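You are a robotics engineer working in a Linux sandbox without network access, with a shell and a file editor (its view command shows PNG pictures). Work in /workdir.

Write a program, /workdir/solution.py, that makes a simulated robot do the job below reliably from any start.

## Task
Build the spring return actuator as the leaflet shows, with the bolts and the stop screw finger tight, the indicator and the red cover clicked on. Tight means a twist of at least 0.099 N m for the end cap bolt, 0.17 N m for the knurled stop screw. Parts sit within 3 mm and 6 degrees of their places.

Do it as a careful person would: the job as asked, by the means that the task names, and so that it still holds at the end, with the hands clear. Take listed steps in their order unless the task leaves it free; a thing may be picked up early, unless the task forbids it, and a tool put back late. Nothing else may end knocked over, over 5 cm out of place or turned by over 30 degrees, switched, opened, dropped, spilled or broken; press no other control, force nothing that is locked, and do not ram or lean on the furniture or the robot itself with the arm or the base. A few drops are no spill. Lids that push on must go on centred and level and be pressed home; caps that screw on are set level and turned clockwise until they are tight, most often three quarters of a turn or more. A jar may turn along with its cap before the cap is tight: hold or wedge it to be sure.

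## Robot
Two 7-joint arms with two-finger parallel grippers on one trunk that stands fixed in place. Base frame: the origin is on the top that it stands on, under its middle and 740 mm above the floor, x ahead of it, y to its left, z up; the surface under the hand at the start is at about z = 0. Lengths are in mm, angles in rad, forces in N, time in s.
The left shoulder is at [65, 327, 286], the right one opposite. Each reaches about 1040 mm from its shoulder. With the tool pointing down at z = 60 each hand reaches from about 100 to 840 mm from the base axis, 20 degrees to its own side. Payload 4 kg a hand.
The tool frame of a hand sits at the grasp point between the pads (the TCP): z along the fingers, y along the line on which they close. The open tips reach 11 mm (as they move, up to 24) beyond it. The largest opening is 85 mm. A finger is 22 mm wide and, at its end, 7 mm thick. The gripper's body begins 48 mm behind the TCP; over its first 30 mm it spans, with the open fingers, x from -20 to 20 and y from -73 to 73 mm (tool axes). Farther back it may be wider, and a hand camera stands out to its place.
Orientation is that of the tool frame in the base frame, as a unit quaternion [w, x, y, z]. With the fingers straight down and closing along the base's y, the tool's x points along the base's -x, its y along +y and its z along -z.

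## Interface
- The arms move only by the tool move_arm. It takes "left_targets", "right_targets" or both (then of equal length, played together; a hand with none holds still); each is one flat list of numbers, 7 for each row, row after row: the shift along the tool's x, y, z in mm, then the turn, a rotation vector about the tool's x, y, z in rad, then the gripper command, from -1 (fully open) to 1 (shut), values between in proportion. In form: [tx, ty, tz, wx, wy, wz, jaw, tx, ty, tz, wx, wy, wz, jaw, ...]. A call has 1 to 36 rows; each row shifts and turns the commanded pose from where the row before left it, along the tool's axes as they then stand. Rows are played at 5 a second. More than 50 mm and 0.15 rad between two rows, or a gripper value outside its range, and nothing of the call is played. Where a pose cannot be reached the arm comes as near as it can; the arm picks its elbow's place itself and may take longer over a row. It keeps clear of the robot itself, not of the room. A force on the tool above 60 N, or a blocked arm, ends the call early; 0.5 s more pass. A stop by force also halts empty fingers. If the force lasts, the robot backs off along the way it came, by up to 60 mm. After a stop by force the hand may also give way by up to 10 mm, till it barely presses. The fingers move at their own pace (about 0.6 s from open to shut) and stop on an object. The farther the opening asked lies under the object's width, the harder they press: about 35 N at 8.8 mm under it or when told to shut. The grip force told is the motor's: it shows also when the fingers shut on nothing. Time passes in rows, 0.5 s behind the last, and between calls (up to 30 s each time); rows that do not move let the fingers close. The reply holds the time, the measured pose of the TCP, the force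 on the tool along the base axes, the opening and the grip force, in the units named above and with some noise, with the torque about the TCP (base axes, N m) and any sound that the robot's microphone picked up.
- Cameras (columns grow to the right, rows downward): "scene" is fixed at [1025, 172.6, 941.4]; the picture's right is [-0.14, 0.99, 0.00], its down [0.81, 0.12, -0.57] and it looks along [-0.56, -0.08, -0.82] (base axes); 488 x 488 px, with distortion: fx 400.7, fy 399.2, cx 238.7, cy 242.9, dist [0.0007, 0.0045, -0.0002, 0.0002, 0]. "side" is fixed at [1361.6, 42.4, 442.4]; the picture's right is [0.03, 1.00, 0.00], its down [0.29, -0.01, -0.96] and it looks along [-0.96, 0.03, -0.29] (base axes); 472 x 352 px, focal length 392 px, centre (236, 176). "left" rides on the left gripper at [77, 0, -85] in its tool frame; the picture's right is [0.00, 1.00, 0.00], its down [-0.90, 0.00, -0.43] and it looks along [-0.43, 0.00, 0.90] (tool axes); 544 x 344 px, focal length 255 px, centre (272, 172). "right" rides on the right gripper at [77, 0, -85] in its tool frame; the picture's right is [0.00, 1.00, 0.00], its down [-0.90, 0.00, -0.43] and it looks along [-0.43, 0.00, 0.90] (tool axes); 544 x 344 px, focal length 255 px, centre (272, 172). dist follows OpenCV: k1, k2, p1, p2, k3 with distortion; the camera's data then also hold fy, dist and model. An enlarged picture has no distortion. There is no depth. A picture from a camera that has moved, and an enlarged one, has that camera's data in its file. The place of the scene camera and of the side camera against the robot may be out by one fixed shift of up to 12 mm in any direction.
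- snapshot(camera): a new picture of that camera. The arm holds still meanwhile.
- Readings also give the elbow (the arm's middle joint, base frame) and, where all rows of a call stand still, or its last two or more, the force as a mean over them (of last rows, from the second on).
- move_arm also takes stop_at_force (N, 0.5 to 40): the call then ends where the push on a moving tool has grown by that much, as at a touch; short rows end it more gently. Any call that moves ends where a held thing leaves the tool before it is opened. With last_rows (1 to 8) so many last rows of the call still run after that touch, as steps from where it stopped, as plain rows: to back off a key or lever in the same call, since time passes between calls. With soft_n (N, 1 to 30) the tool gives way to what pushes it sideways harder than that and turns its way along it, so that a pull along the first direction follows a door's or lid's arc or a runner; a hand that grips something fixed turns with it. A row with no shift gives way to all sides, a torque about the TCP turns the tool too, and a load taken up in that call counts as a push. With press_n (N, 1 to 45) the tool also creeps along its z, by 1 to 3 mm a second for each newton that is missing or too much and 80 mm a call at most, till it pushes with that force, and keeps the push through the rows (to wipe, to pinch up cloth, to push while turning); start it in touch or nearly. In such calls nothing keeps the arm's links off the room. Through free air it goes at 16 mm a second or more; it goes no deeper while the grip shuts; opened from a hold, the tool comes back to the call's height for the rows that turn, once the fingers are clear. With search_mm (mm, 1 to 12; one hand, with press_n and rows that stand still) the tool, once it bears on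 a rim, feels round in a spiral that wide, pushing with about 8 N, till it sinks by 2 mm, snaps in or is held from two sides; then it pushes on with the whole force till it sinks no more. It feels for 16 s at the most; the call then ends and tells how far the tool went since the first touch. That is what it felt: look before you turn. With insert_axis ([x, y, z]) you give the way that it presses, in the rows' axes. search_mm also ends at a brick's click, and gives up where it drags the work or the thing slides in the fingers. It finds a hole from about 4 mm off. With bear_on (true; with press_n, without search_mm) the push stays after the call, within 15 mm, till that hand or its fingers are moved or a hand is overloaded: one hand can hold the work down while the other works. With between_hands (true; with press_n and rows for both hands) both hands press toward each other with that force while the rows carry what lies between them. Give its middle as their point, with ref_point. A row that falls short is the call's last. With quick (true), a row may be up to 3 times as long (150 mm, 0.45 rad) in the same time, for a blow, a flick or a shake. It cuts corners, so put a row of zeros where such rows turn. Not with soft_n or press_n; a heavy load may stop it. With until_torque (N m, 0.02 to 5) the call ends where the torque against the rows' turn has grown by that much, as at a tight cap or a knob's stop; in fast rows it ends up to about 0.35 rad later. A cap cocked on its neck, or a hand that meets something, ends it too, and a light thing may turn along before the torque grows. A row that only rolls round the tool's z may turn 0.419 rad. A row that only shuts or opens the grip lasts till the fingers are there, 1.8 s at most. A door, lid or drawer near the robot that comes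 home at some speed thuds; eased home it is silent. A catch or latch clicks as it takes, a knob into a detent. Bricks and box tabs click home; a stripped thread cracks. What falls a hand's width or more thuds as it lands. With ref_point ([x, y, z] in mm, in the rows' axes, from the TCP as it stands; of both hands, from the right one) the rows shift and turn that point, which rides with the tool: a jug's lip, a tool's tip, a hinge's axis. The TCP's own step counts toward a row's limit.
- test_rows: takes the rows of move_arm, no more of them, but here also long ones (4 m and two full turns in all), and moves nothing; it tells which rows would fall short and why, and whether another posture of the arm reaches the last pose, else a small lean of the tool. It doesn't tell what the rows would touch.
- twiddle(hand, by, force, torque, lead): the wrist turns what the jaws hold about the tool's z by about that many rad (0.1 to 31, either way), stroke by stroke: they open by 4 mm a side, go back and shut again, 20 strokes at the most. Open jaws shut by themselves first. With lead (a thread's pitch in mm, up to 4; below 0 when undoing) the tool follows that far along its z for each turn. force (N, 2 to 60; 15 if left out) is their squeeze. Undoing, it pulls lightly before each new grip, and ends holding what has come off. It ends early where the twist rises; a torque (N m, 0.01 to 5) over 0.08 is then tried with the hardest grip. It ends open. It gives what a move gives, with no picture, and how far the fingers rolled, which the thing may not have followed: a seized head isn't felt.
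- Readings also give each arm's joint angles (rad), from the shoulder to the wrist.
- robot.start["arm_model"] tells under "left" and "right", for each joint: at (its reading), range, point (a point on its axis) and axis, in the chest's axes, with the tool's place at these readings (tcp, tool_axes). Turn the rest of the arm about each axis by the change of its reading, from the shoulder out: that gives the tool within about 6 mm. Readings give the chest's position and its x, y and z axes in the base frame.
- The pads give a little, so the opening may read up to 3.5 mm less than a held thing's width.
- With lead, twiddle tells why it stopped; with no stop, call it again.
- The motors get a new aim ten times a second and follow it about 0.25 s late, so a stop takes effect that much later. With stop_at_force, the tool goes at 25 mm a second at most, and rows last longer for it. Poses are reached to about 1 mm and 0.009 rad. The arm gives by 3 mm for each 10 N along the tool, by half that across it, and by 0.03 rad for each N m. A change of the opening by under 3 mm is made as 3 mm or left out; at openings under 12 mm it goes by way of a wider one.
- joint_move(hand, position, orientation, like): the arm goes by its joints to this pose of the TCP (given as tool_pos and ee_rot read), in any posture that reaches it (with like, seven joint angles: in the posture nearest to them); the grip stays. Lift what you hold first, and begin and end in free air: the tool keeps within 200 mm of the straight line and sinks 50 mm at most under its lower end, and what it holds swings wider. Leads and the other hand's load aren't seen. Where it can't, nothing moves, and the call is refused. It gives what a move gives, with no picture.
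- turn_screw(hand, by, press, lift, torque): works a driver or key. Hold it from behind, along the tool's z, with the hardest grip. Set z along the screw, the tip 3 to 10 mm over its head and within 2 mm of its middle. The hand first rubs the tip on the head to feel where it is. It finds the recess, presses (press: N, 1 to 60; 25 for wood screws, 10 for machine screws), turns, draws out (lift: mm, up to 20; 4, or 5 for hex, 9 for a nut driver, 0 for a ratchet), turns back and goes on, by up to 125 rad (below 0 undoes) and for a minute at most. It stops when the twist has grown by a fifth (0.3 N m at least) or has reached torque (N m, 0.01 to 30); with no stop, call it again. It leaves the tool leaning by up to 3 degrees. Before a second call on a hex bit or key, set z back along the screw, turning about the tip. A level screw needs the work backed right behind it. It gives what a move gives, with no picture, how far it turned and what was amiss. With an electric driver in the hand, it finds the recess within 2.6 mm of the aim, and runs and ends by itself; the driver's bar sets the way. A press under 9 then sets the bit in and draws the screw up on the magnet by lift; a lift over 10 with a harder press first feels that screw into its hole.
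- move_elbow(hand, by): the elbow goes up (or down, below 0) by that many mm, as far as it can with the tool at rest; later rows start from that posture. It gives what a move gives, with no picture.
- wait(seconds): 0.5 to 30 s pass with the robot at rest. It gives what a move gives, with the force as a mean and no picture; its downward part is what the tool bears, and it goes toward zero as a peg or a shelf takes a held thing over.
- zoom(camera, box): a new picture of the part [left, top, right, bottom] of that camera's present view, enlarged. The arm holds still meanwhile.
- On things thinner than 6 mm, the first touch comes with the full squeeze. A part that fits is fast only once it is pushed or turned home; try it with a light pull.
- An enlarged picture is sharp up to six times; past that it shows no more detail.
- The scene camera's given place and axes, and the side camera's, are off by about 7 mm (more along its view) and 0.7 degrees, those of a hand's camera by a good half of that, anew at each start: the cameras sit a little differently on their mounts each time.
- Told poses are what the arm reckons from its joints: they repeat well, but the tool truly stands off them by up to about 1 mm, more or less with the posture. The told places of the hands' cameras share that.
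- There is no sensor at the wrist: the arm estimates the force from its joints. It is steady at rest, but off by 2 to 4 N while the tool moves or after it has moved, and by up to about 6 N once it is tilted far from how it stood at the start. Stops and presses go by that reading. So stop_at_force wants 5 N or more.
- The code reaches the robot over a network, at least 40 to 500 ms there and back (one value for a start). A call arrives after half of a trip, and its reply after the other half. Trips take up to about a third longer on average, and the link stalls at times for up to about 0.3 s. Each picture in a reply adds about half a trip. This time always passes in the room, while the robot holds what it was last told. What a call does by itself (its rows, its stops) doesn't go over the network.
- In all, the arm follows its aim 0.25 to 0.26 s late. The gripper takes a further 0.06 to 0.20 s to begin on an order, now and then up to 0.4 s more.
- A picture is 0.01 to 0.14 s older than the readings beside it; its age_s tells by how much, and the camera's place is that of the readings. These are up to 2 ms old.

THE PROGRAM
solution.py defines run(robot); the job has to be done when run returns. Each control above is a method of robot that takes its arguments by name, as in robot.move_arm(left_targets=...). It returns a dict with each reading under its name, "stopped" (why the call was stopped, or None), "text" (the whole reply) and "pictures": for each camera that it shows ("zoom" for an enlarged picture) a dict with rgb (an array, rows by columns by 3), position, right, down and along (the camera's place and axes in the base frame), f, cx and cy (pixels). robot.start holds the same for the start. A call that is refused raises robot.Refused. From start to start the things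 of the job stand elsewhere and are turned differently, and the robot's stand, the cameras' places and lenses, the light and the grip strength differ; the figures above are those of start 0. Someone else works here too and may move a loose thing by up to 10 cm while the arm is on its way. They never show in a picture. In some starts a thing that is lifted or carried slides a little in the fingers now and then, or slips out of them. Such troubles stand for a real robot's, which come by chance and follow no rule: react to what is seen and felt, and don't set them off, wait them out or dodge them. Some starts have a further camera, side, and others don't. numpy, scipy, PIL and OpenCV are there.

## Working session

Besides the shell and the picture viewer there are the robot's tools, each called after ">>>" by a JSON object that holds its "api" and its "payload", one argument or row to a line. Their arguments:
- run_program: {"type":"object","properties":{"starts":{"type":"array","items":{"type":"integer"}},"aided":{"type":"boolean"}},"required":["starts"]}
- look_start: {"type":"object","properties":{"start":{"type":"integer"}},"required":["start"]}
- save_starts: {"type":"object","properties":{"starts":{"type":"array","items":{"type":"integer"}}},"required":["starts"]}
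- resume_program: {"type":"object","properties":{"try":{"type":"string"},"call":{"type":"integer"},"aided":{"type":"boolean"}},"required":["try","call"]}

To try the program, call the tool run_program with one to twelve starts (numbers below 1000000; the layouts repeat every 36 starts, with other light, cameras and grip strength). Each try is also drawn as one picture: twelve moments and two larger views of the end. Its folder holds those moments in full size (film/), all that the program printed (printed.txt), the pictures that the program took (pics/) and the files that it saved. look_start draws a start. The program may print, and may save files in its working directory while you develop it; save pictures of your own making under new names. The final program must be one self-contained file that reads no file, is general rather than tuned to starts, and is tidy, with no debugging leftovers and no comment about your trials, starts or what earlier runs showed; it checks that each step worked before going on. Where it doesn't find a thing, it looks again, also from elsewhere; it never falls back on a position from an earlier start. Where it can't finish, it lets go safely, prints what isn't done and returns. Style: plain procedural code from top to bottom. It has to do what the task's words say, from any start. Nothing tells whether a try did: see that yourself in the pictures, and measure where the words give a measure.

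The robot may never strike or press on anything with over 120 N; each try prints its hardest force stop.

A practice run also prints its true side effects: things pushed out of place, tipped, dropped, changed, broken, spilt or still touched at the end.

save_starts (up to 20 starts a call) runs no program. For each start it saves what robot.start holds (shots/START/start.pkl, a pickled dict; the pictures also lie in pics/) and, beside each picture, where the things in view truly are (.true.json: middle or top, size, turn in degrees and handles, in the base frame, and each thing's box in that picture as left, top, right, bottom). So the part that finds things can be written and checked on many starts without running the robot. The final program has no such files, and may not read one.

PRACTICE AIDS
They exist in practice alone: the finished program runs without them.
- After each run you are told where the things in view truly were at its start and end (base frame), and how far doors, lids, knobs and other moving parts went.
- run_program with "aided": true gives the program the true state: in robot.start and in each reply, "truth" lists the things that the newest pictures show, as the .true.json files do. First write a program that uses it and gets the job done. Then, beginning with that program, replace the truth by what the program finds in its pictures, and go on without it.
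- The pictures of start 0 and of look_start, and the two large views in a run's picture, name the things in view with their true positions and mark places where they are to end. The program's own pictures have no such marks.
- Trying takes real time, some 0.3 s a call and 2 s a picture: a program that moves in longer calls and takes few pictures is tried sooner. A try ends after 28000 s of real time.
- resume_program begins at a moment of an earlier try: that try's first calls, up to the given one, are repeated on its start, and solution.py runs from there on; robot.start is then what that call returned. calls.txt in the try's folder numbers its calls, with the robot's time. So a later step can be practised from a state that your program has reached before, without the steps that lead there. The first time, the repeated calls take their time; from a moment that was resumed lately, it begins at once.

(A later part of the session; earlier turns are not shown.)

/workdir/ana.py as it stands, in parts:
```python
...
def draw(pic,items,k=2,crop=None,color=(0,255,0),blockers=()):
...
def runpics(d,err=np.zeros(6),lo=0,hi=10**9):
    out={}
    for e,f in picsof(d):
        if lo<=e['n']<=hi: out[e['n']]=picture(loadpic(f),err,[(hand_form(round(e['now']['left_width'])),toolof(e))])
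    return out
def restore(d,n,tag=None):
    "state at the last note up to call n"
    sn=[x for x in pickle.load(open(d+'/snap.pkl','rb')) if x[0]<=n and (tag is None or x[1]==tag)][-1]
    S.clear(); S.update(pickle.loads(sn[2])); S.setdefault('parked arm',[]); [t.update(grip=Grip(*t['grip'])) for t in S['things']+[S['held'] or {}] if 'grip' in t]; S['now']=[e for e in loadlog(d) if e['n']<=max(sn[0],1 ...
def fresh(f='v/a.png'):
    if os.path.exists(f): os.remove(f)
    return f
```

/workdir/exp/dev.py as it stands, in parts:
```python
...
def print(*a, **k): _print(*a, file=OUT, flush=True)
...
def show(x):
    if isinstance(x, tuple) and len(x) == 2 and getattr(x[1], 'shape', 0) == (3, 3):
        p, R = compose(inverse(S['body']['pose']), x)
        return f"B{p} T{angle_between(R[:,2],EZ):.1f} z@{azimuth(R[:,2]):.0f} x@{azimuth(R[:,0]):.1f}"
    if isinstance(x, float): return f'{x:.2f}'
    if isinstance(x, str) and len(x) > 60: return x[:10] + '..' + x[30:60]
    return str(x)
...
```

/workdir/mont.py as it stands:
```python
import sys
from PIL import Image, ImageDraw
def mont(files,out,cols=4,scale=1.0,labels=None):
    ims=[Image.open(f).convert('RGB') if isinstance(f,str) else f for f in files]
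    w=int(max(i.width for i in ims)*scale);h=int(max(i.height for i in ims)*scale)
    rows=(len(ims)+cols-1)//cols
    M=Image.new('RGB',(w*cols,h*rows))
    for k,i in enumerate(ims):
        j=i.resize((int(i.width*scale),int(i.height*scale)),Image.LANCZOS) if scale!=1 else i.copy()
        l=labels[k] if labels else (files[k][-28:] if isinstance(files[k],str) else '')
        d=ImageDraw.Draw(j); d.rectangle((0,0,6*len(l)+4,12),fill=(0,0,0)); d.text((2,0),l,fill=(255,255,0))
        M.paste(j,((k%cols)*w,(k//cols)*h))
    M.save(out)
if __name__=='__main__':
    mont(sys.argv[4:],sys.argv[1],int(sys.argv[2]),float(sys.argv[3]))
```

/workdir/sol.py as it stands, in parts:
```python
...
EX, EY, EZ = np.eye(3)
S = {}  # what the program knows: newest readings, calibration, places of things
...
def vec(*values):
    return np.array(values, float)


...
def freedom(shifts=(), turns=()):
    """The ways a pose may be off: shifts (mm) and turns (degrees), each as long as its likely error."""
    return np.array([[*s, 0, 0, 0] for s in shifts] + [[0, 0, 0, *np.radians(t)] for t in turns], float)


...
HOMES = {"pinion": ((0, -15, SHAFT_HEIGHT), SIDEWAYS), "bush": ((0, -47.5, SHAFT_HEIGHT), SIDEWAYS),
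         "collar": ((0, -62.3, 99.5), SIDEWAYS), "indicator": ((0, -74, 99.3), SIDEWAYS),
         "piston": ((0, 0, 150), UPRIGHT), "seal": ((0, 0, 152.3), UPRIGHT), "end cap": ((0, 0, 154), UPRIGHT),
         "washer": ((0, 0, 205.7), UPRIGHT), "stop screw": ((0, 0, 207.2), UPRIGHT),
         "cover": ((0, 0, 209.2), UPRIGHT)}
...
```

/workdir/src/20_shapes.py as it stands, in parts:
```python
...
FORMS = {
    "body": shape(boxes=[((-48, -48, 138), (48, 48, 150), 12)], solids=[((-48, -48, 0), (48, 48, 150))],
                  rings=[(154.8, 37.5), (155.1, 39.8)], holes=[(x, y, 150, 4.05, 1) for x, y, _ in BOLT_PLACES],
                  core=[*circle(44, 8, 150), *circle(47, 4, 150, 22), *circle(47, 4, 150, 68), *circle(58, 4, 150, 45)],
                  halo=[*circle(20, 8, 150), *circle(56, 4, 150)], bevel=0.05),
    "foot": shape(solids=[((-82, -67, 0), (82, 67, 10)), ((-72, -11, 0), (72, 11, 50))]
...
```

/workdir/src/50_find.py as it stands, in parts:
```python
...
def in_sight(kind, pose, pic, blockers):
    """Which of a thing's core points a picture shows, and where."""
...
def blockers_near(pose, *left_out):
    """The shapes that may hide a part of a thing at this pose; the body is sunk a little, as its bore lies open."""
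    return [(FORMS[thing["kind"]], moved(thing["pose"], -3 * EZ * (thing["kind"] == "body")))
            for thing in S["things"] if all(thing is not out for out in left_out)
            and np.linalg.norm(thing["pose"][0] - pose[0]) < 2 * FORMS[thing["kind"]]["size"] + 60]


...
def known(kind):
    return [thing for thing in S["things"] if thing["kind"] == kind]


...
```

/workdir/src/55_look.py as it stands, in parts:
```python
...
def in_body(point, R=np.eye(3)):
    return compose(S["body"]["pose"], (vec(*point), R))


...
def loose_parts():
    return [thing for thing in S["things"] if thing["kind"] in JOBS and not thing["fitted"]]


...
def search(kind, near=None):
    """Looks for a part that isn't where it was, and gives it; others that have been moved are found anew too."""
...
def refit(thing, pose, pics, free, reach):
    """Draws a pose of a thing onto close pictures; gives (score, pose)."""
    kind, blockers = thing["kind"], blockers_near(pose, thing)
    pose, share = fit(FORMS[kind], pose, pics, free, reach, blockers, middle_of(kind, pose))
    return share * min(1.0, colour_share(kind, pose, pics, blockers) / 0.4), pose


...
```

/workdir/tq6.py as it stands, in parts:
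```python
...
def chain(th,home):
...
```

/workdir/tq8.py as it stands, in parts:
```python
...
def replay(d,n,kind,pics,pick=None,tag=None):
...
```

```bash
cd /workdir; cat src/70_steps.py; cat mk.sh; cat exp/dev.py
```

```text
# ---------------------------------------------------------------- the assembly

SIDEWAYS, UPRIGHT = frame(-EY, EX), np.eye(3)
HOMES = {"pinion": ((0, -15, SHAFT_HEIGHT), SIDEWAYS), "bush": ((0, -47.5, SHAFT_HEIGHT), SIDEWAYS),
         "collar": ((0, -62.3, 99.5), SIDEWAYS), "indicator": ((0, -74, 99.3), SIDEWAYS),
         "piston": ((0, 0, 150), UPRIGHT), "seal": ((0, 0, 152.3), UPRIGHT), "end cap": ((0, 0, 154), UPRIGHT),
         "washer": ((0, 0, 205.7), UPRIGHT), "stop screw": ((0, 0, 207.2), UPRIGHT),
         "cover": ((0, 0, 209.2), UPRIGHT)}
SPRING_HEIGHT = 163.0
THREADS = {"bolt": (1.25, 0.18), "stop screw": (1.5, 0.3)}  # pitch (mm), and the twist they are taken to (N m)
CLICKING = ("indicator", "cover")
ASKEW = {"indicator": 3.0, "end cap": 0.8}  # degrees of turn about the axis that are set right
GENTLE, FIRM = 18, 48  # N; a hand that points down can push sideways only gently
# Parts that the finger tips push home: on the end at this z, with this opening, and how hard at first.
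PUSHED = {"pinion": (61, 0, GENTLE), "bush": (11, 23, FIRM), "collar": (4, 18, GENTLE), "indicator": (8, 0, FIRM),
          "piston": (16, 0, 35), "seal": (2.3, 85, FIRM), "end cap": (52, 18, 40), "cover": (15, 0, FIRM)}
# The other parts drop into their holes, and may then stand out of their places by so many mm.
DROPPED = {"spring": 3.0, "bolt": 7.9, "washer": 2.5, "stop screw": 11.0}


def along(home, by):
    return moved(home, by * home[1][:, 2])


def way_out(pose, home):
    """How far a part at this pose still stands out of its place."""
    return (pose[0] - home[0]) @ home[1][:, 2]


def clicked():
    """Whether the part in work has been heard to snap on, and not to come off again."""
    return S["heard"].rfind("snap") > S["heard"].rfind("pop")


def press(hand, goal, axis, newtons, idle):
    """Pushes against an axis towards a pose, step by step, up to a force over the idle reading; then eases off."""
    def give():
        return (tool(hand)[0] - S["aim"][hand][0]) @ axis

    for _ in range(14):
        lacking = newtons - (force(hand) - idle) @ axis
        if lacking < 2 or give() > newtons / 1.3 or (tool(hand)[0] - goal[0]) @ axis < -5:
            break
        if line(hand, moved(S["aim"][hand], -axis * min(0.5 + lacking / 2.5, 7)), step=3)["stopped"]:
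            break
    note("press", hand, round((force(hand) - idle) @ axis), round(give(), 1), round((tool(hand)[0] - goal[0]) @ axis, 1), S["heard"])
    line(hand, moved(S["aim"][hand], axis * max(give() - 1, 0)), step=3)


def insert(home):
    """Brings the held part into its place, as far as the fingers can follow, and lets go."""
    thing, axis = S["held"], home[1][:, 2]
    job = JOBS[thing["kind"]]

    def carrying(out):
        return compose(along(home, out), inverse(thing["in_hand"]))

    def left():
        return way_out(held_pose(), home) - job.short

    for attempt in range(3):
        travel(HAND, carrying(job.entry + 20))
        check_hold()
        idle = force(HAND)
        checked(line(HAND, carrying(job.entry + 7)))
        line(HAND, carrying(job.short - (0 if thing["kind"] in ("pinion", "seal") else 3)), step=4, stop_at_force=9)
        note("guarded", thing["kind"], round(left(), 1), S["now"]["stopped"])
        if holding() and 0.5 < left() < job.guided:
            press(HAND, carrying(0), axis, GENTLE, idle)
        if holding() and left() > job.engaged and not clicked():
            play(HAND, [[0] * 6] * 8, press_n=12, search_mm=3 + attempt,
                 insert_axis=(S["aim"][HAND][1].T @ -axis).tolist())
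            note("searched", round(left(), 1), S["heard"], S["now"]["stopped"])
        if not holding() or left() < job.engaged or clicked():
            return let_go()
        line(HAND, moved(S["aim"][HAND], axis * (job.entry + 15 - left() - job.short)), step=10)
    raise Trouble(f"the {thing['kind']} did not go in")


def measure(thing, home):
    """Looks at a part in the assembly; gives its pose in the frame of its place, or None if it is out of line."""
    kind, (*across, axis) = thing["kind"], home[1].T
    expected, more = way_out(thing["pose"], home), close_pictures(thing)
    spins = range(0, 60, 10) if kind == "bolt" else range(-12, 13, 3) if JOBS[kind].key else (0,)
    poses = [along(spun(home, spin, axis), out) for out in np.arange(-2, JOBS[kind].entry + 4, 1.5) for spin in spins
             if abs(out - expected) < 14]
    free = freedom([2 * axis, *across], [*across, 3 * axis][:2 + bool(KINDS[kind][2])])
    pics = []
    for _ in range(2):
        pics += itertools.islice(more, 2)
        rough = scan(FORMS[kind], poses or [home], pics, across, 2.4, blockers_near(home, thing))
        starts = [home, along(home, JOBS[kind].short), *(pose for _, pose in rough[:5])]
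        score, pose = max((refit(thing, start, pics, free, 1.5) for start in starts),
                          key=lambda entry: entry[0] - 0.03 * np.linalg.norm(np.cross(entry[1][0] - home[0], axis)))
        off = compose(inverse(home), pose)
        note("measured", kind, off[0], np.degrees(rotvec(off[1])), round(score, 2))
        if score > 0.3 and np.hypot(*off[0][:2]) < 3 and angle_between(off[1][:, 2], EZ) < 10:
            thing["pose"], thing["score"] = pose, score
            return off
    return None


def pushing_pose(hand, thing, home):
    """The best pose in which a hand's finger tips touch the end of a part that is in its place; or None.

    The fingers stand on other spots than in the push before, where they can.
    """
    (end, width, _), axis, best = PUSHED[thing["kind"]], home[1][:, 2], (np.inf, None)
    for tilt, flip, spin in itertools.product((0, 15, 25, 70), (0, 180), SPINS):
        R = home[1] @ about(EZ, spin) @ about(EY, tilt) @ frame(-EZ, heading(flip))
        edge = 11 * np.sign(R[:, 0] @ axis) * R[:, 0] * (tilt > 0)
        pose = along(home, end)[0] + edge - R[:, 2] * tip_reach(width), R
        if angle_between(R[:, 2], -EZ) < (25 if hand == HAND else 91):
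            cost = (tilt / 14) ** 2 + stance([pose, moved(pose, 45 * axis)], hand)[0]
            cost += 2 * abs(R[:, 1] @ thing.get("pushed across", np.zeros(3)))
            if cost < best[0]:
                cost += crowding([moved(pose, 3 * axis), moved(pose, 45 * axis)], width, others(thing), 14)
                best = min(best, (cost, pose), key=lambda entry: entry[0])
    return best[1]


def push_with(hand, thing, home, newtons):
    """Pushes on the end of a part with the finger tips; gives how far out it then felt, or None if out of reach."""
    axis, pose = home[1][:, 2], pushing_pose(hand, thing, home)
    if pose is None:
        return None
    clear = moved(pose, (way_out(thing["pose"], home) + 30) * axis)
    set_jaws(hand, PUSHED[thing["kind"]][1])
    travel(hand, clear)
    idle = force(hand)
    line(hand, moved(pose, -3 * axis), step=4, stop_at_force=10)
    press(hand, pose, axis, newtons, idle)
    felt = (tool(hand)[0] - pose[0]) @ axis
    thing["pose"] = along(thing["pose"], max(felt, 0) - way_out(thing["pose"], home))
    thing["pushed across"] = pose[1][:, 1]
    note("pushed", thing["kind"], round(felt, 1), pose)
    if line(hand, clear, step=10)["stopped"]:
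        checked(line(hand, clear, step=10))
    return felt


def push_home(thing, home, newtons):
    """Pushes a part home: firmly from the side with the helping hand, else with the one that brought it."""
    if abs(home[1][2, 2]) < 0.5 and newtons > GENTLE:
        park(HAND)
        felt = push_with(HELPER, thing, home, newtons)
        park(HELPER)
        if felt is not None:
            return felt
    felt = push_with(HAND, thing, home, newtons)
    if felt is None:
        raise DeadEnd(f"the {thing['kind']} can't be reached to push it home")
    return felt


def turn_home(thing, home, degrees):
    """Takes hold of a part in the assembly as it was brought there, and turns it about its axis."""
    hold, width = inverse(thing["in_hand"]), thing["grip"].width + 10
    come_down(thing, hold, width)
    set_jaws(HAND, 0)
    thing["pose"] = spun(thing["pose"], degrees, home[1][:, 2])
    line(HAND, compose(thing["pose"], hold), compose(thing["pose"], hold))
    set_jaws(HAND, width)
    line(HAND, backed(S["aim"][HAND], 45), step=15)


def seat(thing, home):
    """Checks that a part that was let go is in its place, and sets it right if need be; False if it isn't there."""
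    kind, felt, turns = thing["kind"], None, 0
    for _ in range(9):
        off = measure(thing, home)
        if off is None or kind in DROPPED:
            return off is not None and off[0][2] < DROPPED[kind]
        askew = azimuth(off[1][:, 0])
        if abs(askew) > ASKEW.get(kind, 180) and turns < 3:
            turn_home(thing, home, -askew)
            turns += 1
        elif felt is None:
            felt = push_home(thing, home, PUSHED[kind][2])
        elif clicked() if kind in CLICKING else felt + off[0][2] < 3.2:
            return True
        else:
            felt = push_home(thing, home, FIRM)
    raise DeadEnd(f"the {kind} does not go home")


def next_loose(kind):
    """The loose part of a kind to take next: awkward ones first, while there is most room for the hand."""
    loose = [thing for thing in known(kind) if not thing["fitted"]]
    if not loose:
        return search(kind)
    return min(loose, key=lambda thing: abs(thing["pose"][1][2, 2]) * 1000
               + min(distance(*post, thing["pose"][0]) for post in POSTS))


def make_safe():
    """After a step has gone wrong: draws the hands back and puts down what is still held."""
    thing = S["held"]
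    if S["parked"] == HAND:
        line(HELPER, backed(S["aim"][HELPER], 30), step=15)
        park(HELPER)
    if holding():
        set_jaws(HAND, 0)
    if holding():
        put_down(thing["pose"])
    elif thing:
        thing["pose"], S["held"] = (held_pose()[0] * (1, 1, 0) + (S["bench"] + 15) * EZ, held_pose()[1]), None
    line(HAND, backed(S["aim"][HAND], 30), step=15)


def recover(trouble):
    """Gets ready for another try after a trouble, unless that is of no use."""
    if isinstance(trouble, DeadEnd):
        raise trouble
    print(f"Trying again: {trouble}.")
    try:
        make_safe()
    except (Trouble, S["robot"].Refused):
        make_safe()


def fetch(thing, home):
    """Takes a loose part and puts it into a place; gives the place as it is turned to take the part, or None."""
    job = JOBS[thing["kind"]]
    goals = [along(spun(home, spin, home[1][:, 2]), job.short) for spin in range(0, 360, job.key or 15)]
    inspect(thing)
    grasp = plan_grasp(thing, goals, home[1][:, 2], {}, {})
    note("grasp", thing["kind"], grasp and (grasp["way"], round(grasp["cost"], 1), grasp["opening"]))
    if grasp is None:
        set_up(thing, goals, home[1][:, 2])
        return None
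    take(thing, grasp)
    S["heard"], place = "", along(grasp["goal"], -job.short)
    insert(place)
    return place


def assemble(kind, home):
    """Fits a part of a kind at a place; gives the part."""
    thing, place = next_loose(kind), None
    for _ in range(10):
        try:
            place = place or fetch(thing, home)
            if place and seat(thing, place):
                thing["fitted"], thing["home"], S["bumped"] = True, place, []
                return thing
            place = None
        except (Trouble, S["robot"].Refused) as trouble:
            recover(trouble)
    raise DeadEnd(f"the {kind} could not be fitted")


def turning_hold(thing):
    """The handiest grip from straight above on the head of a bolt or screw, leaving the wrist room to roll."""
    def awkwardness(hold):
        pose = compose(thing["pose"], hold)
        return (min((cost + abs(joints[6] + 1.25) for cost, joints in postures(HAND, pose)), default=np.inf)
                + crowding([pose], thing["grip"].width + 12, others(thing)))

    thing["pose"] = thing["pose"][0], frame(EZ, thing["pose"][1][:, 0])
    return min((hold_pose(thing["grip"], 0, 0, 4.5, 0, spin) for spin in range(30, 390, 60)), key=awkwardness)


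def screw_down(thing):
    """Turns a bolt or screw that stands in its hole with the fingers; tells whether the twist rose as asked."""
    kind, home = thing["kind"], thing["home"]
    pitch, torque = THREADS[kind]
    hold = turning_hold(thing)
    come_down(thing, hold, thing["grip"].width + 12)
    set_jaws(HAND, 0)
    line(HAND, moved(S["aim"][HAND], -3 * EZ), step=3, stop_at_force=6)
    for _ in range(6):
        stopped = call("twiddle", hand=HAND, by=31, force=15, torque=torque, lead=pitch)["stopped"] or ""
        above = tool(HAND)[0][2] - compose(home, hold)[0][2]
        note("twiddled", round(above, 1), S["now"].get("fingers rolled"), stopped)
        if stopped or above < -4:
            break
    S["aim"][HAND], S["jaw"][HAND] = tool(HAND), 1 - 2 * opening(HAND) / 85
    thing["pose"] = along(home, max(0, above))
    line(HAND, backed(S["aim"][HAND], 45), step=15)
    return "torque" in stopped


def tighten(thing):
    """Screws a bolt or screw down until it is both tight and seen to be in its place."""
    for _ in range(4):
        try:
            tight = screw_down(thing)
            off = measure(thing, thing["home"])
            if tight and off is not None and off[0][2] < 1.5:
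                return
        except (Trouble, S["robot"].Refused) as trouble:
            recover(trouble)
            measure(thing, thing["home"])
    raise DeadEnd(f"the {thing['kind']} did not come tight")


def fit_springs():
    pockets = in_body((0, 0, SPRING_HEIGHT))[0], frame(EZ, known("piston")[0]["pose"][1][:, 0])
    for k in (0, 2, 4, 1, 3, 5):
        assemble("spring", compose(pockets, (POCKETS[k], UPRIGHT)))


def fit_seal():
    """Fits the seal, and sets right any spring that has been nudged on the way."""
    assemble("seal", in_body(*HOMES["seal"]))
    for spring in known("spring"):
        if not seat(spring, spring["home"]):
            spring["fitted"] = False
            assemble("spring", spring["home"])


def fit_bolts():
    holes = in_body((0, 0, CAP_TOP))[0], frame(EZ, known("end cap")[0]["pose"][1][:, 0])
    bolts = [assemble("bolt", compose(holes, (BOLT_PLACES[k], UPRIGHT))) for k in (0, 2, 1, 3)]
    for bolt in bolts:
        tighten(bolt)


STEPS = ("pinion", "bush", "collar", "indicator", "piston", "springs", "seal", "end cap", "bolts", "washer",
         "stop screw", "cover")


def do_step(step):
    if step == "springs":
        fit_springs()
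    elif step == "seal":
        fit_seal()
    elif step == "bolts":
        fit_bolts()
    elif step == "stop screw":
        tighten(assemble(step, in_body(*HOMES[step])))
    else:
        assemble(step, in_body(*HOMES[step]))


def run(robot):
    begin(robot)
    to_do = list(STEPS)
    try:
        survey()
        while to_do:
            do_step(to_do[0])
            del to_do[0]
    except (Trouble, robot.Refused) as trouble:
        print(f"Stopped: {trouble}.")
    try:
        if to_do:
            make_safe()
        park(HAND)
    except (Trouble, robot.Refused) as trouble:
        print(f"The hand could not be parked: {trouble}.")
    print("Not done: " + ", ".join(to_do) + "." if to_do else "The actuator is built.")
#!/bin/bash
# mk.sh exp/file.py : dev build ; mk.sh : final build (note() lines dropped)
cd /workdir
if [ -z "$1" ]; then cat src/*.py | grep -v '^ *note(' > solution.py; else cat src/*.py exp/dev.py "$@" > solution.py; fi
(cat src/*.py; echo "def note(*a): pass") > sol.py
python3 -c "import ast;ast.parse(open('solution.py').read())"

# ================= dev only
import pickle, time, sys, traceback
np.set_printoptions(precision=2, suppress=True, linewidth=250)
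_call = call
_print = print
OUT = open('notes.txt', 'w')
def print(*a, **k): _print(*a, file=OUT, flush=True)
LOG = []
import copyreg
copyreg.pickle(Grip, lambda g: (tuple, (tuple(g),)))
SNAP = []
def call(name, **a):
    r = _call(name, **a)
    n = S['ncall'] = S.get('ncall', 0) + 1
    LOG.append(dict(n=n, name=name, args=a, text=r.get('text'), stopped=r.get('stopped'), truth=r.get('truth'),
                    held=S['held'] and (S['held']['kind'], S['held'].get('in_hand')),
                    now={k: v for k, v in S['now'].items() if k not in ('arm_model', 'text', 'truth')}))
    t = [l for l in r['text'].split('\n') if l.startswith('heard')]
    if t or (r['stopped'] and 'as much as was asked' not in r['stopped'] and 'it sank' not in r['stopped'] and name != 'twiddle'):
        print(f'   !! [{n}]', name, t, r['stopped'])
    return r
def dump():
    pickle.dump(LOG, open('log.pkl', 'wb')); pickle.dump(SNAP, open('snap.pkl', 'wb'))
def state():
    return pickle.dumps({k: v for k, v in S.items() if k not in ('robot', 'now')})
def show(x):
    if isinstance(x, tuple) and len(x) == 2 and getattr(x[1], 'shape', 0) == (3, 3):
        p, R = compose(inverse(S['body']['pose']), x)
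        return f"B{p} T{angle_between(R[:,2],EZ):.1f} z@{azimuth(R[:,2]):.0f} x@{azimuth(R[:,0]):.1f}"
    if isinstance(x, float): return f'{x:.2f}'
    if isinstance(x, str) and len(x) > 60: return x[:10] + '..' + x[30:60]
    return str(x)
def note(*a):
    if not a[0]: return
    SNAP.append((S.get('ncall', 0), a[0], state()))
    print(f"[{S.get('ncall',0)} t={S['now']['clock']:.0f}]", *map(show, a))
_survey = survey
def survey():
    _survey()
    print('body', S['body']['pose'][0], azimuth(S['body']['pose'][1][:, 0]), S['camera_error'], 'gain', S['gain'])
    print('; '.join(f"{t['kind']} {np.round(compose(inverse(S['body']['pose']), t['pose'])[0]).astype(int).tolist()}" for t in S['things']))
    note('surveyed', 'missing', [k for k in KINDS if missing(k)])
_run = run
def run(robot):
    t0 = time.time()
    try: _run(robot)
    except Exception: print(traceback.format_exc()); _print('CRASH')
    finally:
        print('real', round(time.time() - t0), 'cpu', round(time.process_time())); dump(); _print(open('notes.txt').read().splitlines()[-2][:150])
```

```bash
cd /workdir; ./mk.sh /dev/null; cat ana.py tq6.py tq8.py tq9.py; cat mkdrop.py; cat exp/drop.py | head -60
```

```text
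import pickle,json,glob,os,numpy as np,cv2
from PIL import Image
import sol
from sol import *
np.set_printoptions(precision=2, suppress=True, linewidth=200)
def rundir(n,start=None): return sorted(glob.glob(f'/workdir/runs/{n:03d}_*'))[0] if isinstance(n,int) else n
def loadlog(n): return pickle.load(open(rundir(n)+'/log.pkl','rb'))
def zooms(n): return sorted(glob.glob(rundir(n)+'/pics/*_zoom.png'),key=lambda f:int(os.path.basename(f).split('_')[0]))
def loadpic(f):
    p={k:(np.array(v) if isinstance(v,list) else v) for k,v in json.load(open(f[:-4]+'.json')).items()}
    p['rgb']=np.array(Image.open(f).convert('RGB')); return p
def toolof(e,h='left'):
    w,x,y,z=e['now'][h+'_ee_rot']; return vec(*e['now'][h+'_tool_pos']),Rotation.from_quat([x,y,z,w]).as_matrix()
def picsof(n):
    L=[e for e in loadlog(n) if e['name']=='zoom']; Z=zooms(n); Z=Z[len(Z)-len(L):]
    return list(zip(L,Z))
def draw(pic,items,k=2,crop=None,color=(0,255,0),blockers=()):
    im=cv2.resize(np.clip(pic['rgb'],0,255).astype(np.uint8),None,fx=k,fy=k,interpolation=cv2.INTER_CUBIC)
    for form,pose in items:
        p,t=outline(form,pose,pic,blockers)
        if len(p)==0: continue
        uv=(project(pic,p@pose[1].T+pose[0])+0.5)*k-0.5
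        for u,v in uv: cv2.circle(im,(int(round(u*16)),int(round(v*16))),12,color,-1,cv2.LINE_AA,4)
    if crop: im=im[crop[1]*k:crop[3]*k,crop[0]*k:crop[2]*k]
    return Image.fromarray(im)
def ortho(pic,pose,lo,hi,ppm,z=0,grid=5):
    "rectified view of plane z in the frame pose, with ticks"
    xs=np.arange(lo[0],hi[0],1/ppm); ys=np.arange(hi[1],lo[1],-1/ppm)
    P=np.dstack([*np.meshgrid(xs,ys),np.full((len(ys),len(xs)),z)])
    im=np.clip(sample(pic['rgb'],project(pic,P@pose[1].T+pose[0])),0,255).astype(np.uint8).copy()
    for x in np.arange(np.ceil(lo[0]/grid)*grid,hi[0],grid):
        u=int(round((x-lo[0])*ppm))
        for y in np.arange(np.ceil(lo[1]/grid)*grid,hi[1],grid):
            v=int(round((hi[1]-y)*ppm)); cv2.circle(im,(u,v),1,(255,0,255),-1)
            if u<grid*ppm and y%(2*grid)==0: cv2.putText(im,f'{y:g}',(0,v),0,0.4,(0,255,0))
        if x%(2*grid)==0: cv2.putText(im,f'{x:g}',(u-8,im.shape[0]-3),0,0.4,(0,255,0))
    return Image.fromarray(im)
from mont import mont
def pic0(run,name):
    x=np.load('/workdir/cal0.npy'); return picture(loadpic(f'{rundir(run)}/pics/{name:03d}_zoom.png'),x[5:])
B0=(vec(364.87,201.35,0),about(EZ,45))
def inB(p,R=np.eye(3)): return compose(B0,(vec(*p),R))
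def tri(pics,uvs):
    A=np.zeros((3,3)); b=np.zeros(3)
    for p,uv in zip(pics,uvs):
        d=unit(rays(p,uv)); M=np.eye(3)-np.outer(d,d); A+=M; b+=M@p['at']
    X=np.linalg.solve(A,b); return X
def toB(X): return (np.asarray(X)-B0[0])@B0[1]
def rzmap(pics,c,rs,zs,form=None,pose=None):
    a=np.linspace(0,2*np.pi,72,endpoint=False); out=np.zeros((len(zs),len(rs)))
    T=np.column_stack([-np.sin(a),np.cos(a),0*a])
    for i,z in enumerate(zs):
        X=np.stack([c[0]+rs[:,None]*np.cos(a),c[1]+rs[:,None]*np.sin(a),np.full((len(rs),72),z)],-1).reshape(-1,3)
        for p in pics:
            uv,n,_=traced(p,(np.zeros(3),np.eye(3)),X,np.tile(T,(len(rs),1)))
            out[i]+=np.maximum(agreement(p,uv,n,1),0).reshape(len(rs),72).mean(1)/len(pics)
    mx=ndimage.maximum_filter(out,(9,5)); pk=sorted([(round(out[i,j],2),round(float(rs[j]),1),round(float(zs[i]),1)) for i,j in zip(*np.nonzero(out==mx))],reverse=True)
    return [tuple(map(float,p)) for p in pk[:10]]
def runpics(d,err=np.zeros(6),lo=0,hi=10**9):
    out={}
    for e,f in picsof(d):
        if lo<=e['n']<=hi: out[e['n']]=picture(loadpic(f),err,[(hand_form(round(e['now']['left_width'])),toolof(e))])
    return out
def restore(d,n,tag=None):
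    "state at the last note up to call n"
    sn=[x for x in pickle.load(open(d+'/snap.pkl','rb')) if x[0]<=n and (tag is None or x[1]==tag)][-1]
    S.clear(); S.update(pickle.loads(sn[2])); S.setdefault('parked arm',[]); [t.update(grip=Grip(*t['grip'])) for t in S['things']+[S['held'] or {}] if 'grip' in t]; S['now']=[e for e in loadlog(d) if e['n']<=max(sn[0],1)][-1]['now']; return sn[0]
def fresh(f='v/a.png'):
    if os.path.exists(f): os.remove(f)
    return f
from ana import *
import sol,sys,time
def show(x):
    p,R=compose(inverse(S['body']['pose']),x); return f"B{p.round()} up{R[2].round(2)} z@{azimuth(R[:,2]):.0f}"
def parked(hand='right'):
    e,w,_=arm_points(hand,postures(hand,REST[hand])[0][1])
    S["parked arm"] = [(shape([(-60, np.linalg.norm(b - a) + 60, 70)]), (a, frame(b - a, EX))) for a, b in ((SHOULDER[hand], e), (e, w), (w, REST[hand][0]))]
    return e,w
def chain(th,home):
    job=JOBS[th['kind']]; goals=[along(spun(home,sp,home[1][:,2]),job.short) for sp in range(0,360,job.key or 15)]
    print(th['kind'],show(th['pose']))
    for _ in range(5):
        t=time.time(); g=plan_grasp(th,goals,home[1][:,2],{},{})
        if g: print('   direct',g['way'],round(g['cost'],1),f'{time.time()-t:.0f}s'); return
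        def take(m,g): print('   set up',m['kind'],g['way'],round(g['cost'],1),show(g['goal']),f'{time.time()-t:.0f}s'); m['pose']=g['goal']
        sol.take=take; sol.put_down=sol.inspect=lambda *a:None
        try: set_up(th,goals,home[1][:,2])
        except Trouble as e: print('   ',e,f'{time.time()-t:.0f}s'); return
if __name__=='__main__':
  for d,n,kind in (('020_start4',46,'piston'),('020_start11',545,'bolt'),('020_start11',903,'cover'),('020_start2',327,'indicator'),('020_start1',234,'bush'),('019_start9',10**9,'spring'),('019_start3',718,'stop screw')):
    restore('/workdir/runs/'+d,n,'inspected'); parked()
    th=min([t for t in known(kind) if not t['fitted']],key=lambda t:t['pose'][0][2])
    chain(th,in_body(*HOMES[kind]) if kind in HOMES else in_body(BOLT_PLACES[2]+190*EZ) if kind=='bolt' else in_body((25,0,163)))
  print(parked(),postures('right',REST['right'])[0])
from tq6 import *
def replay(d,n,kind,pics,pick=None,tag=None):
    restore('/workdir/runs/'+d,n,tag); parked()
    P=runpics('/workdir/runs/'+d,S['camera_error'],min(pics),max(pics)); P=[P[k] for k in pics]
    th=pick() if pick else [t for t in known(kind) if not t['fitted']][0]
    sol.two_pictures=lambda t:list(P); sol.close_pictures=lambda *a:iter(())
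    sol.note=lambda *a:print('  ',*[show(x)+f' T{angle_between(x[1][:,2],EZ):.1f}' if isinstance(x,tuple) and len(x)==2 else x for x in a]) if a[0] else 0
    def nosearch(*a): raise Trouble('search')
    sol.search=nosearch
    t=time.time()
    try: inspect(th)
    except Trouble as e: print(e)
    print(f'{time.time()-t:.1f}s'); return th,P
if __name__=='__main__':
    replay('022_start9',837,'stop screw',[835,837][:0] or [837,841],tag='inspected')
    replay('022_start9',855,'stop screw',[852,855],tag='inspected')
    replay('022_start9',873,'stop screw',[870,873],tag='inspected')
    pick=lambda:min(known('spring'),key=lambda t:np.linalg.norm(t['pose'][0]-in_body((25,0,163))[0]))
    for n,p in ((485,[483,485]),(503,[501,503])):
        th,P=replay('022_start10',n,'spring',p,pick)
    th['fitted']=False; chain(th,th['home'])
from tq6 import *
d='/workdir/runs/024_start14'
restore(d,160,'not there'); P=list(runpics(d,S['camera_error'],162,178).values())
c=vec(453,38); reg=(c-180,c+180)
print('as is',[show(t['pose']) for t in detect('collar',P,1,reg)])
sp=min(known('spring'),key=lambda t:np.linalg.norm(t['pose'][0][:2]-c)); print(show(sp['pose'])); forget(sp)
print('w/o stale spring',[show(t['pose']) for t in detect('collar',P,1,reg)])
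d='/workdir/runs/024_start17'
restore(d,247,'inspected'); th=known('indicator')[0]; forget(th); print('hovers',hovers('indicator',th['pose']),S['bench'],known('tray')[0]['pose'][0]); S['things'].append(th)
th['pose']=moved(th['pose'],0.8*EZ); chain(th,in_body(*HOMES['indicator']))
"mkdrop.py SEED 'start:step,step' ... -> exp/drop.py (dev: drops each part once on its way)"
import sys
from truth import truth
plan={}
for a in sys.argv[2:]:
    s,steps=a.split(':'); o,T=truth(int(s)%36)
    c=[t['centre'] for t in T if 'piston' in t['name']][0]
    plan[(round(c[0]),round(c[1]))]=steps.replace('_',' ').split(',')
open('exp/drop.py','w').write(f'PLAN={plan!r}\nSEED={sys.argv[1]}\n'+'''
def tighten(thing):
    if thing['kind']=='stop screw' and 'cover' in S['plan']: _tighten(thing)
_insert=insert
def insert(home):
    thing=S['held']; job=JOBS[thing['kind']]
    if thing.get('drops',0)<1:
        thing['drops']=thing.get('drops',0)+1
        goal=compose(along(home,job.entry+20),inverse(thing['in_hand']))
        way=plan_way(HAND,goal); f=RNG.uniform(0.05,0.85)
        if way:
            rise,drop,route=way
            if rise: checked(line(HAND,moved(S['aim'][HAND],EZ*rise)))
            j0=joint_angles(HAND); j=j0+(route[-1]-j0)*f; p=arm_points(HAND,j)[2]; q=arm_points(HAND,j0+(route[-1]-j0)*(f+0.05))[2]
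            for r in route[:int(f*len(route))]: checked(by_joints(HAND,arm_points(HAND,r)[2],r))
            checked(by_joints(HAND,p,j))
            v=p[1].T@unit(q[0]-p[0])*8
            jaw=float(np.clip(1-2*(thing['grip'].width+10)/85,-1,1))
            note('DROP',thing['kind'],round(f,2),held_pose())
            call('move_arm',left_targets=[*map(float,v),0,0,0,jaw]*4); S['aim'][HAND]=tool(HAND)
            set_jaws(HAND,0)
            raise Trouble('dropped for a test')
    return _insert(home)
def run(robot):
    global RNG
    t0=time.time()
    try:
        tr=robot.start['truth']; tr=tr['things'] if isinstance(tr,dict) else tr
        c=[t['centre'] for t in tr if 'piston' in t['name']][0]
        key=min(PLAN,key=lambda k:np.hypot(k[0]-c[0],k[1]-c[1])); RNG=np.random.default_rng([SEED,abs(key[0]),abs(key[1])])
        begin(robot); S['plan']=PLAN[key]; survey(); res=[]
        for step in PLAN[key]:
            try:
                if step=='spring':
                    pockets = in_body((0, 0, SPRING_HEIGHT))[0], frame(EZ, known("piston")[0]["pose"][1][:, 0])
                    assemble('spring',compose(pockets,(POCKETS[(0,2,4,1,3,5)[sum(t['fitted'] for t in known('spring'))]],UPRIGHT)))
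                else: do_step(step)
                res.append(step+' ok')
            except (Trouble,robot.Refused) as e:
                res.append(step+' FAILED'); note('FAILED',step,str(e)); make_safe()
                if step in ('pinion','piston','end cap'): break
            dump()
        _print(', '.join(res))
    except Exception: print(traceback.format_exc()); _print('CRASH')
    finally:
        print('real',round(time.time()-t0),'cpu',round(time.process_time())); dump()
''')
s=open('exp/drop.py').read().replace("def tighten(thing):","_tighten=tighten\ndef tighten(thing):"); open('exp/drop.py','w').write(s)
PLAN={(489, 61): ['pinion', 'bush', 'collar', 'indicator'], (335, 44): ['pinion', 'bush', 'collar', 'indicator'], (242, -286): ['piston', 'spring', 'spring', 'spring', 'spring', 'spring', 'spring'], (421, -29): ['piston', 'spring', 'spring', 'spring', 'spring', 'spring', 'spring'], (347, -209): ['seal', 'end cap', 'bolts', 'washer', 'stop screw', 'cover'], (230, -144): ['seal', 'end cap', 'bolts', 'washer', 'stop screw', 'cover'], (239, 83): ['seal', 'end cap', 'bolts', 'washer', 'stop screw', 'cover']}
SEED=1

_tighten=tighten
def tighten(thing):
    if thing['kind']=='stop screw' and 'cover' in S['plan']: _tighten(thing)
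_insert=insert
def insert(home):
    thing=S['held']; job=JOBS[thing['kind']]
    if thing.get('drops',0)<1:
        thing['drops']=thing.get('drops',0)+1
        goal=compose(along(home,job.entry+20),inverse(thing['in_hand']))
        way=plan_way(HAND,goal); f=RNG.uniform(0.05,0.85)
        if way:
            rise,drop,route=way
            if rise: checked(line(HAND,moved(S['aim'][HAND],EZ*rise)))
            j0=joint_angles(HAND); j=j0+(route[-1]-j0)*f; p=arm_points(HAND,j)[2]; q=arm_points(HAND,j0+(route[-1]-j0)*(f+0.05))[2]
            for r in route[:int(f*len(route))]: checked(by_joints(HAND,arm_points(HAND,r)[2],r))
            checked(by_joints(HAND,p,j))
            v=p[1].T@unit(q[0]-p[0])*8
            jaw=float(np.clip(1-2*(job.width+10)/85,-1,1))
            note('DROP',thing['kind'],round(f,2),held_pose())
            call('move_arm',left_targets=[*map(float,v),0,0,0,jaw]*4); S['aim'][HAND]=tool(HAND)
            set_jaws(HAND,0)
            raise Trouble('dropped for a test')
    return _insert(home)
def run(robot):
    global RNG
    t0=time.time()
    try:
        tr=robot.start['truth']; tr=tr['things'] if isinstance(tr,dict) else tr
        c=[t['centre'] for t in tr if 'piston' in t['name']][0]
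        key=min(PLAN,key=lambda k:np.hypot(k[0]-c[0],k[1]-c[1])); RNG=np.random.default_rng([SEED,abs(key[0]),abs(key[1])])
        begin(robot); S['plan']=PLAN[key]; survey(); res=[]
        for step in PLAN[key]:
            try:
                if step=='spring':
                    pockets = in_body((0, 0, SPRING_HEIGHT))[0], frame(EZ, known("piston")[0]["pose"][1][:, 0])
                    assemble('spring',compose(pockets,(POCKETS[(0,2,4,1,3,5)[sum(t['fitted'] for t in known('spring'))]],UPRIGHT)))
                else: do_step(step)
                res.append(step+' ok')
            except (Trouble,robot.Refused) as e:
                res.append(step+' FAILED'); note('FAILED',step,str(e)); make_safe()
                if step in ('pinion','piston','end cap'): break
            dump()
        _print(', '.join(res))
    except Exception: print(traceback.format_exc()); _print('CRASH')
    finally:
        print('real',round(time.time()-t0),'cpu',round(time.process_time())); dump()
```

```bash
cd /workdir; tail -22 runs/024_start14/notes.txt | cut -c1-220; echo; tail -14 runs/024_start17/notes.txt | cut -c1-220
```

```text
[91 t=167] hover bush [-0.82 -0.26  0.  ] 0.62 0.58
[93 t=168] hover bush [ 0.88 -0.37  0.  ] 0.59 0.58
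[96 t=172] bias bush [-0.06  0.    0.02] [ 0.    1.19 -0.  ] 33.10
[100 t=176] slide bush [ 0.64 -0.   -0.07] [ 0.    2.45 -0.  ] 0.58 0.59
[102 t=180] guarded bush 6.60 stopped in.. the force on the tool changed
[105 t=183] press left 18 9.90 5.30 
[114 t=194] measured bush [ 1.85 -0.05  5.49] [-0.03 -0.3   0.  ] 0.57
[126 t=220] press right 47 35.90 -0.70 
[127 t=223] pushed bush 0.00 B[ -0.   -84.71  95.63] T105.0 z@90 x@-90.0
   !! [128] move_arm [] stopped in row 3 (right hand): the held thing left the tool; the commanded pose is now the measured one
[136 t=240] measured bush [ 0.33 -0.1   0.21] [ 0.33 -0.57 -0.  ] 0.56
[141 t=247] inspected collar B[ 270.04 -135.58   20.69] T90.0 z@89 x@-0.9 0.57 0.63
[141 t=247] grasp collar ((90, 5, -3.1, 180, 0, 29.4), np.float64(3.1), 43.4)
[145 t=259] hover collar [-0.25  0.29  0.  ] 0.48 0.57
[147 t=261] hover collar [-0.61  1.25  0.  ] 0.51 0.57
[150 t=264] bias collar [ 0.37  0.   -0.04] [ 0.   -1.22 -0.  ] 29.60
   !! [153] joint_move [] stopped (left hand): the held thing left the tool; the commanded pose is now the measured one
Trying again: a move was cut short (stopped (left hand): the held thing left the tool; the commanded pose is now the measured one).
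[160 t=277] not there collar B[  -7.31 -120.01    9.99] T0.0 z@-32 x@-45.7 0.04
Stopped: no collar was found.
Not done: collar, indicator, piston, springs, seal, end cap, bolts, washer, stop screw, cover.
real 530 cpu 90

   !! [200] move_arm [] stopped in row 4 (left hand): the held thing left the tool; the commanded pose is now the measured one
Trying again: a move was cut short (stopped in row 4 (left hand): the held thing left the tool; the commanded pose is now the measured one).
[208 t=375] not there indicator B[ 324.48 -132.77   15.  ] T90.0 z@-90 x@-0.3 0.00
[231 t=402] told apart 0.16 2
[234 t=407] told apart 0.03 3
[237 t=412] told apart 0.18 4
[240 t=419] told apart 0.1 5
[243 t=423] told apart 0.19 6
[247 t=429] told apart 0.13 7
[247 t=429] inspected indicator B[ 254.76 -158.53   13.2 ] T0.0 z@3 x@-177.6 0.65 0.70
[247 t=429] grasp indicator None
Stopped: the indicator can't be gripped where it lies.
Not done: indicator, piston, springs, seal, end cap, bolts, washer, stop screw, cover.
real 595 cpu 102
```

```bash
cd /workdir; export OMP_NUM_THREADS=1; python3 - <<'E'
import re
s=open('ana.py').read()
s=s.replace("S.setdefault('parked arm',[]);","S.setdefault('parked arm',[]); [t.setdefault('sunk',0) for t in S['things']];")
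open('ana.py','w').write(s)
E
cat > tq10.py <<'E'
from tq8 import *
d='/workdir/runs/024_start14'
restore(d,160,'not there'); P=list(runpics(d,S['camera_error'],162,178).values())
c=vec(453,38); reg=(c-180,c+180)
sol.places_to_look=lambda near:iter([(P,reg,0)])
sol.note=lambda *a:print('  ',*[show(x) if isinstance(x,tuple) and len(x)==2 else x for x in a]) if a[0] else 0
t=time.time()
for th in loose_parts():
    b=blockers_near(th['pose'],th); pics=[p for p in P if in_sight(th['kind'],th['pose'],p,b)[0].mean()>0.6]
    if len(pics)>2: print(th['kind'],len(pics),round(refit(th,th['pose'],pics,freedom([2*EX,2*EY]),1.5)[0],2),end='; ')
print(time.time()-t)
print(show(search('collar')['pose']),time.time()-t); print([show(s['pose']) for s in known('spring')])
th,P=replay('024_start17',247,'indicator',[228,231,234,237,240,243,247][:0] or [k for k in runpics('/workdir/runs/024_start17',lo=226,hi=247)],tag='inspected')
print(th['sunk']); chain(th,in_body(*HOMES['indicator']))
E
python3 tq10.py
```

```text
piston 3 0.75; spring 6 0.76; spring 6 0.59; spring 6 0.0; washer 4 0.82; bolt 3 0.48; stop screw 6 0.0; 0.43525218963623047
   looked for collar 0 B[  -3. -129.   15.] up[1. 0. 0.] z@-88 ['spring', 'stop screw']
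B[  -3. -129.   15.] up[1. 0. 0.] z@-88 8.360596656799316
['B[-452.  -90.   19.] up[ 0. -0.  1.] z@125', 'B[ -67. -177.   19.] up[ 0. -0.  1.] z@119', 'B[  64. -183.   19.] up[ 0. -0.  1.] z@108', 'B[-407. -171.   19.] up[ 0. -0.  1.] z@113', 'B[-68.  78.  19.] up[-0. -0.  1.] z@-22', 'B[ -26. -128.   19.] up[0. 0. 1.] z@145']
   told apart 0.65 8
   inspected indicator B[ 255. -158.   13.] up[-0.  0.  1.] z@135 T0.0 0.61 0.65
8.2s
0.9242249183496156
indicator B[ 255. -158.   13.] up[-0.  0.  1.] z@135
   direct (50, 8, -4, 180, 270, 37.4) 6.3 9s
```

```bash
cd /workdir; export OMP_NUM_THREADS=1; head -3 runs/024_start14/notes.txt | cut -c1-900; cat truth.py; python3 truth.py 14
```

```text
body [364.2  131.17   0.75] 45.10013982210845 [ 1.31 -1.91 -6.82 -0.    0.    0.  ] gain [1.24 1.19 1.14]
body [0, 0, 0]; foot [0, 0, 0]; leaflet [262, 215, 129]; end cap [-172, 92, 0]; piston [-181, -210, 36]; tray [240, -136, 0]; rack [240, 54, 0]; spring plate [-300, -111, 0]; seal plate [-301, 21, 0]; piston holder [-165, -120, 0]; washer stand [201, -17, 0]; pinion [160, -135, 19]; indicator [324, -135, 25]; bush [218, -129, 23]; collar [270, -135, 21]; seal [-301, 20, 17]; cover [399, -35, 0]; spring [-452, -90, 19]; spring [-67, -177, 19]; spring [64, -183, 19]; spring [12, -127, 19]; spring [-407, -171, 19]; spring [-68, 78, 19]; washer [200, -17, 15]; bolt [286, 55, 54]; bolt [240, 55, 54]; bolt [194, 55, 54]; bolt [148, 55, 54]; stop screw [54, -105, 11]
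[43 t=68] surveyed missing []
import json,glob,numpy as np
def truth(s):
    T={}
    for f in glob.glob(f'/workdir/shots/{s}/pics/*.true.json'):
        for t in json.load(open(f))['things']: T[(t['name'],tuple(t['centre']))]=t
    T=list(T.values()); p=[t for t in T if t['name']=='actuator pinion'][0]
    a=np.radians(45);R=np.array([[np.cos(a),np.sin(a)],[-np.sin(a),np.cos(a)]])
    o=np.array(p['centre'][:2])-R.T@(160,-135)
    for t in T: t['B']=R@(np.array(t['centre'][:2])-o)
    return o,T
if __name__=='__main__':
  for s in range(20):
    o,T=truth(s)
    print(s,o.round(),' '.join(f"({t['B'][0]:.0f},{t['B'][1]:.0f},{t['centre'][2]:.0f}{'' if t['tilt']==0 else ' T%d'%t['tilt']})" for t in T if 'spring' in t['name']), '|',' '.join(f"{t['name'][9:12]}({t['B'][0]:.0f},{t['B'][1]:.0f},{t['centre'][2]:.0f} y{t['yaw']-45:.0f} T{t['tilt']})" for t in T if t['name'] in('actuator piston','actuator end cap')))
  print(set(t['name'] for s in range(20) for t in truth(s)[1]))
0 [364. 201.] (-254,-245,19) (-174,84,19) (-185,32,19) (-199,-222,19) (-57,-167,19) (-319,-192,19) | pis(-140,-97,51 y29 T0) end(33,-155,26 y-83 T0)
1 [364. 131.] (-80,-226,19) (-208,122,19) (-234,-164,19) (-116,-245,19) (-131,-29,19) (-144,36,19) | pis(38,-138,18 y-218 T45) end(-109,170,26 y-208 T0)
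2 [364. 201.] (-421,-168,19) (-393,-43,19) (-112,-245,19) (-42,-159,19) (-85,153,19) (63,-75,19) | pis(-132,-90,50 y108 T8) end(-184,132,26 y-191 T0)
3 [399. 166.] (-72,-76,19) (-219,-52,19) (-1,-136,19) (-288,-199,19) (62,-192,19) (-162,-117,25) | pis(-37,202,18 y18 T45) end(-143,-20,26 y0 T0)
4 [364. 131.] (-180,-8,19) (-449,-21,19) (-53,-114,19) (-145,49,19) (-45,-184,19) (94,-204,19) | pis(-382,-209,18 y17 T45) end(-84,144,26 y-59 T0)
5 [364. 201.] (-175,90,19) (-9,-158,19) (-249,-53,19) (-260,-190,19) (-299,-172,19) (-218,3,19) | pis(-123,-203,18 y-10 T45) end(-86,162,26 y-99 T0)
6 [364. 131.] (-425,38,19) (-387,24,19) (-175,-230,19) (-474,-56,19) (-132,61,19) (-190,-4,19) | pis(-129,146,18 y40 T45) end(-46,-170,26 y-222 T0)
7 [364. 131.] (-53,-238,19) (-138,62,19) (-115,-41,19) (-256,-50,19) (-382,-8,19) (-207,54,19) | pis(-253,-228,18 y123 T45) end(-6,171,26 y-168 T0)
8 [364. 201.] (-250,-210,19) (-172,-112,25) (-172,51,19) (-259,117,19) (-58,-102,19) (-168,-13,19) | pis(-488,-21,18 y-65 T45) end(-5,-198,26 y-203 T0)
9 [364. 201.] (-66,-131,19) (-94,-92,8 T90) (-283,-191,19) (31,-238,19) (-462,-6,19) (-191,131,19) | pis(50,-140,18 y-216 T45) end(-177,31,26 y-3 T0)
10 [364. 130.] (-176,69,19) (-90,-25,19) (-442,-91,19) (-436,-192,19) (-179,-184,19) (-375,-230,19) | pis(-289,-99,28 y-17 T45) end(-23,168,26 y-25 T0)
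11 [364. 201.] (7,-106,19) (-161,96,19) (-415,-21,19) (-322,-200,19) (-206,183,19) (-64,-134,19) | pis(-172,5,18 y-67 T45) end(-37,164,26 y-22 T0)
12 [364. 201.] (-411,7,19) (-276,-222,19) (-209,91,19) (-148,-37,19) (-251,-49,19) (26,79,19) | pis(-198,-175,29 y-67 T66) end(-56,-119,26 y-103 T0)
13 [364. 131.] (-87,-177,19) (33,-173,19) (-46,-151,19) (-400,-118,19) (-188,-217,19) (-402,-83,19) | pis(-184,-61,46 y123 T9) end(-64,170,26 y-73 T0)
14 [364. 130.] (-407,-170,19) (65,-182,19) (13,-127,19) (-66,-177,19) (-66,79,19) (-451,-90,19) | pis(-180,-228,18 y-89 T45) end(-172,93,26 y68 T0)
15 [364. 131.] (-223,-252,19) (-293,-182,19) (-198,96,19) (-412,23,19) (-423,-31,19) (-52,74,19) | pis(-132,-51,18 y-23 T45) end(-74,-219,26 y-178 T0)
16 [364. 201.] (-112,93,19) (-74,-151,19) (-213,-33,19) (-56,-73,19) (-148,126,19) (-129,-213,19) | pis(14,-170,18 y-3 T45) end(-330,-212,26 y-5 T0)
17 [364. 131.] (-153,170,19) (-341,-240,19) (-141,70,19) (-102,-162,8 T90) (-166,-3,19) (-227,-209,19) | pis(-7,127,18 y119 T45) end(40,-124,26 y-7 T0)
18 [364. 201.] (-72,-134,19) (-420,-59,19) (-445,-193,19) (-253,-213,19) (-90,-177,19) (-13,-93,19) | pis(-185,-71,47 y71 T11) end(21,-181,26 y-81 T0)
19 [399. 166.] (-324,-197,19) (-13,-174,19) (-448,-83,19) (-83,-137,19) (-110,125,19) (-171,125,19) | pis(56,-127,29 y-47 T66) end(-169,42,26 y-95 T0)
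{'end cap seal', 'thrust collar', 'actuator pinion', 'return spring', 'actuator piston', 'sealing washer', 'end cap bolt', 'actuator end cap', 'indicator cap', 'pinion bush'}
```

```bash
cd /workdir; export OMP_NUM_THREADS=1; cat >> tq10.py <<'E'
E
cat > tq11.py <<'E'
from tq8 import *
d='/workdir/runs/024_start14'
restore(d,160,'not there'); PP=runpics(d,S['camera_error'],162,178); P=list(PP.values())
th=known('stop screw')[0]; b=blockers_near(th['pose'],th)
pics=[p for p in P if in_sight(th['kind'],th['pose'],p,b)[0].mean()>0.6]
ims=[draw(p,[(FORMS['stop screw'],th['pose'])],1) for p in pics]
W=Image.new('RGB',(544*2,344*3))
for k,im in enumerate(ims[:6]): W.paste(im.resize((544,344)),(544*(k%2),344*(k//2)))
W.save(fresh())
c=vec(453,38); reg=(c-180,c+180)
sol.places_to_look=lambda near:iter([(P,reg,0)])
search('collar'); print([show(t['pose']) for t in known('stop screw')])
E
python3 tq11.py
```

```text
['B[ 112. -133.   11.] up[0.97 0.   0.23] z@34']
```

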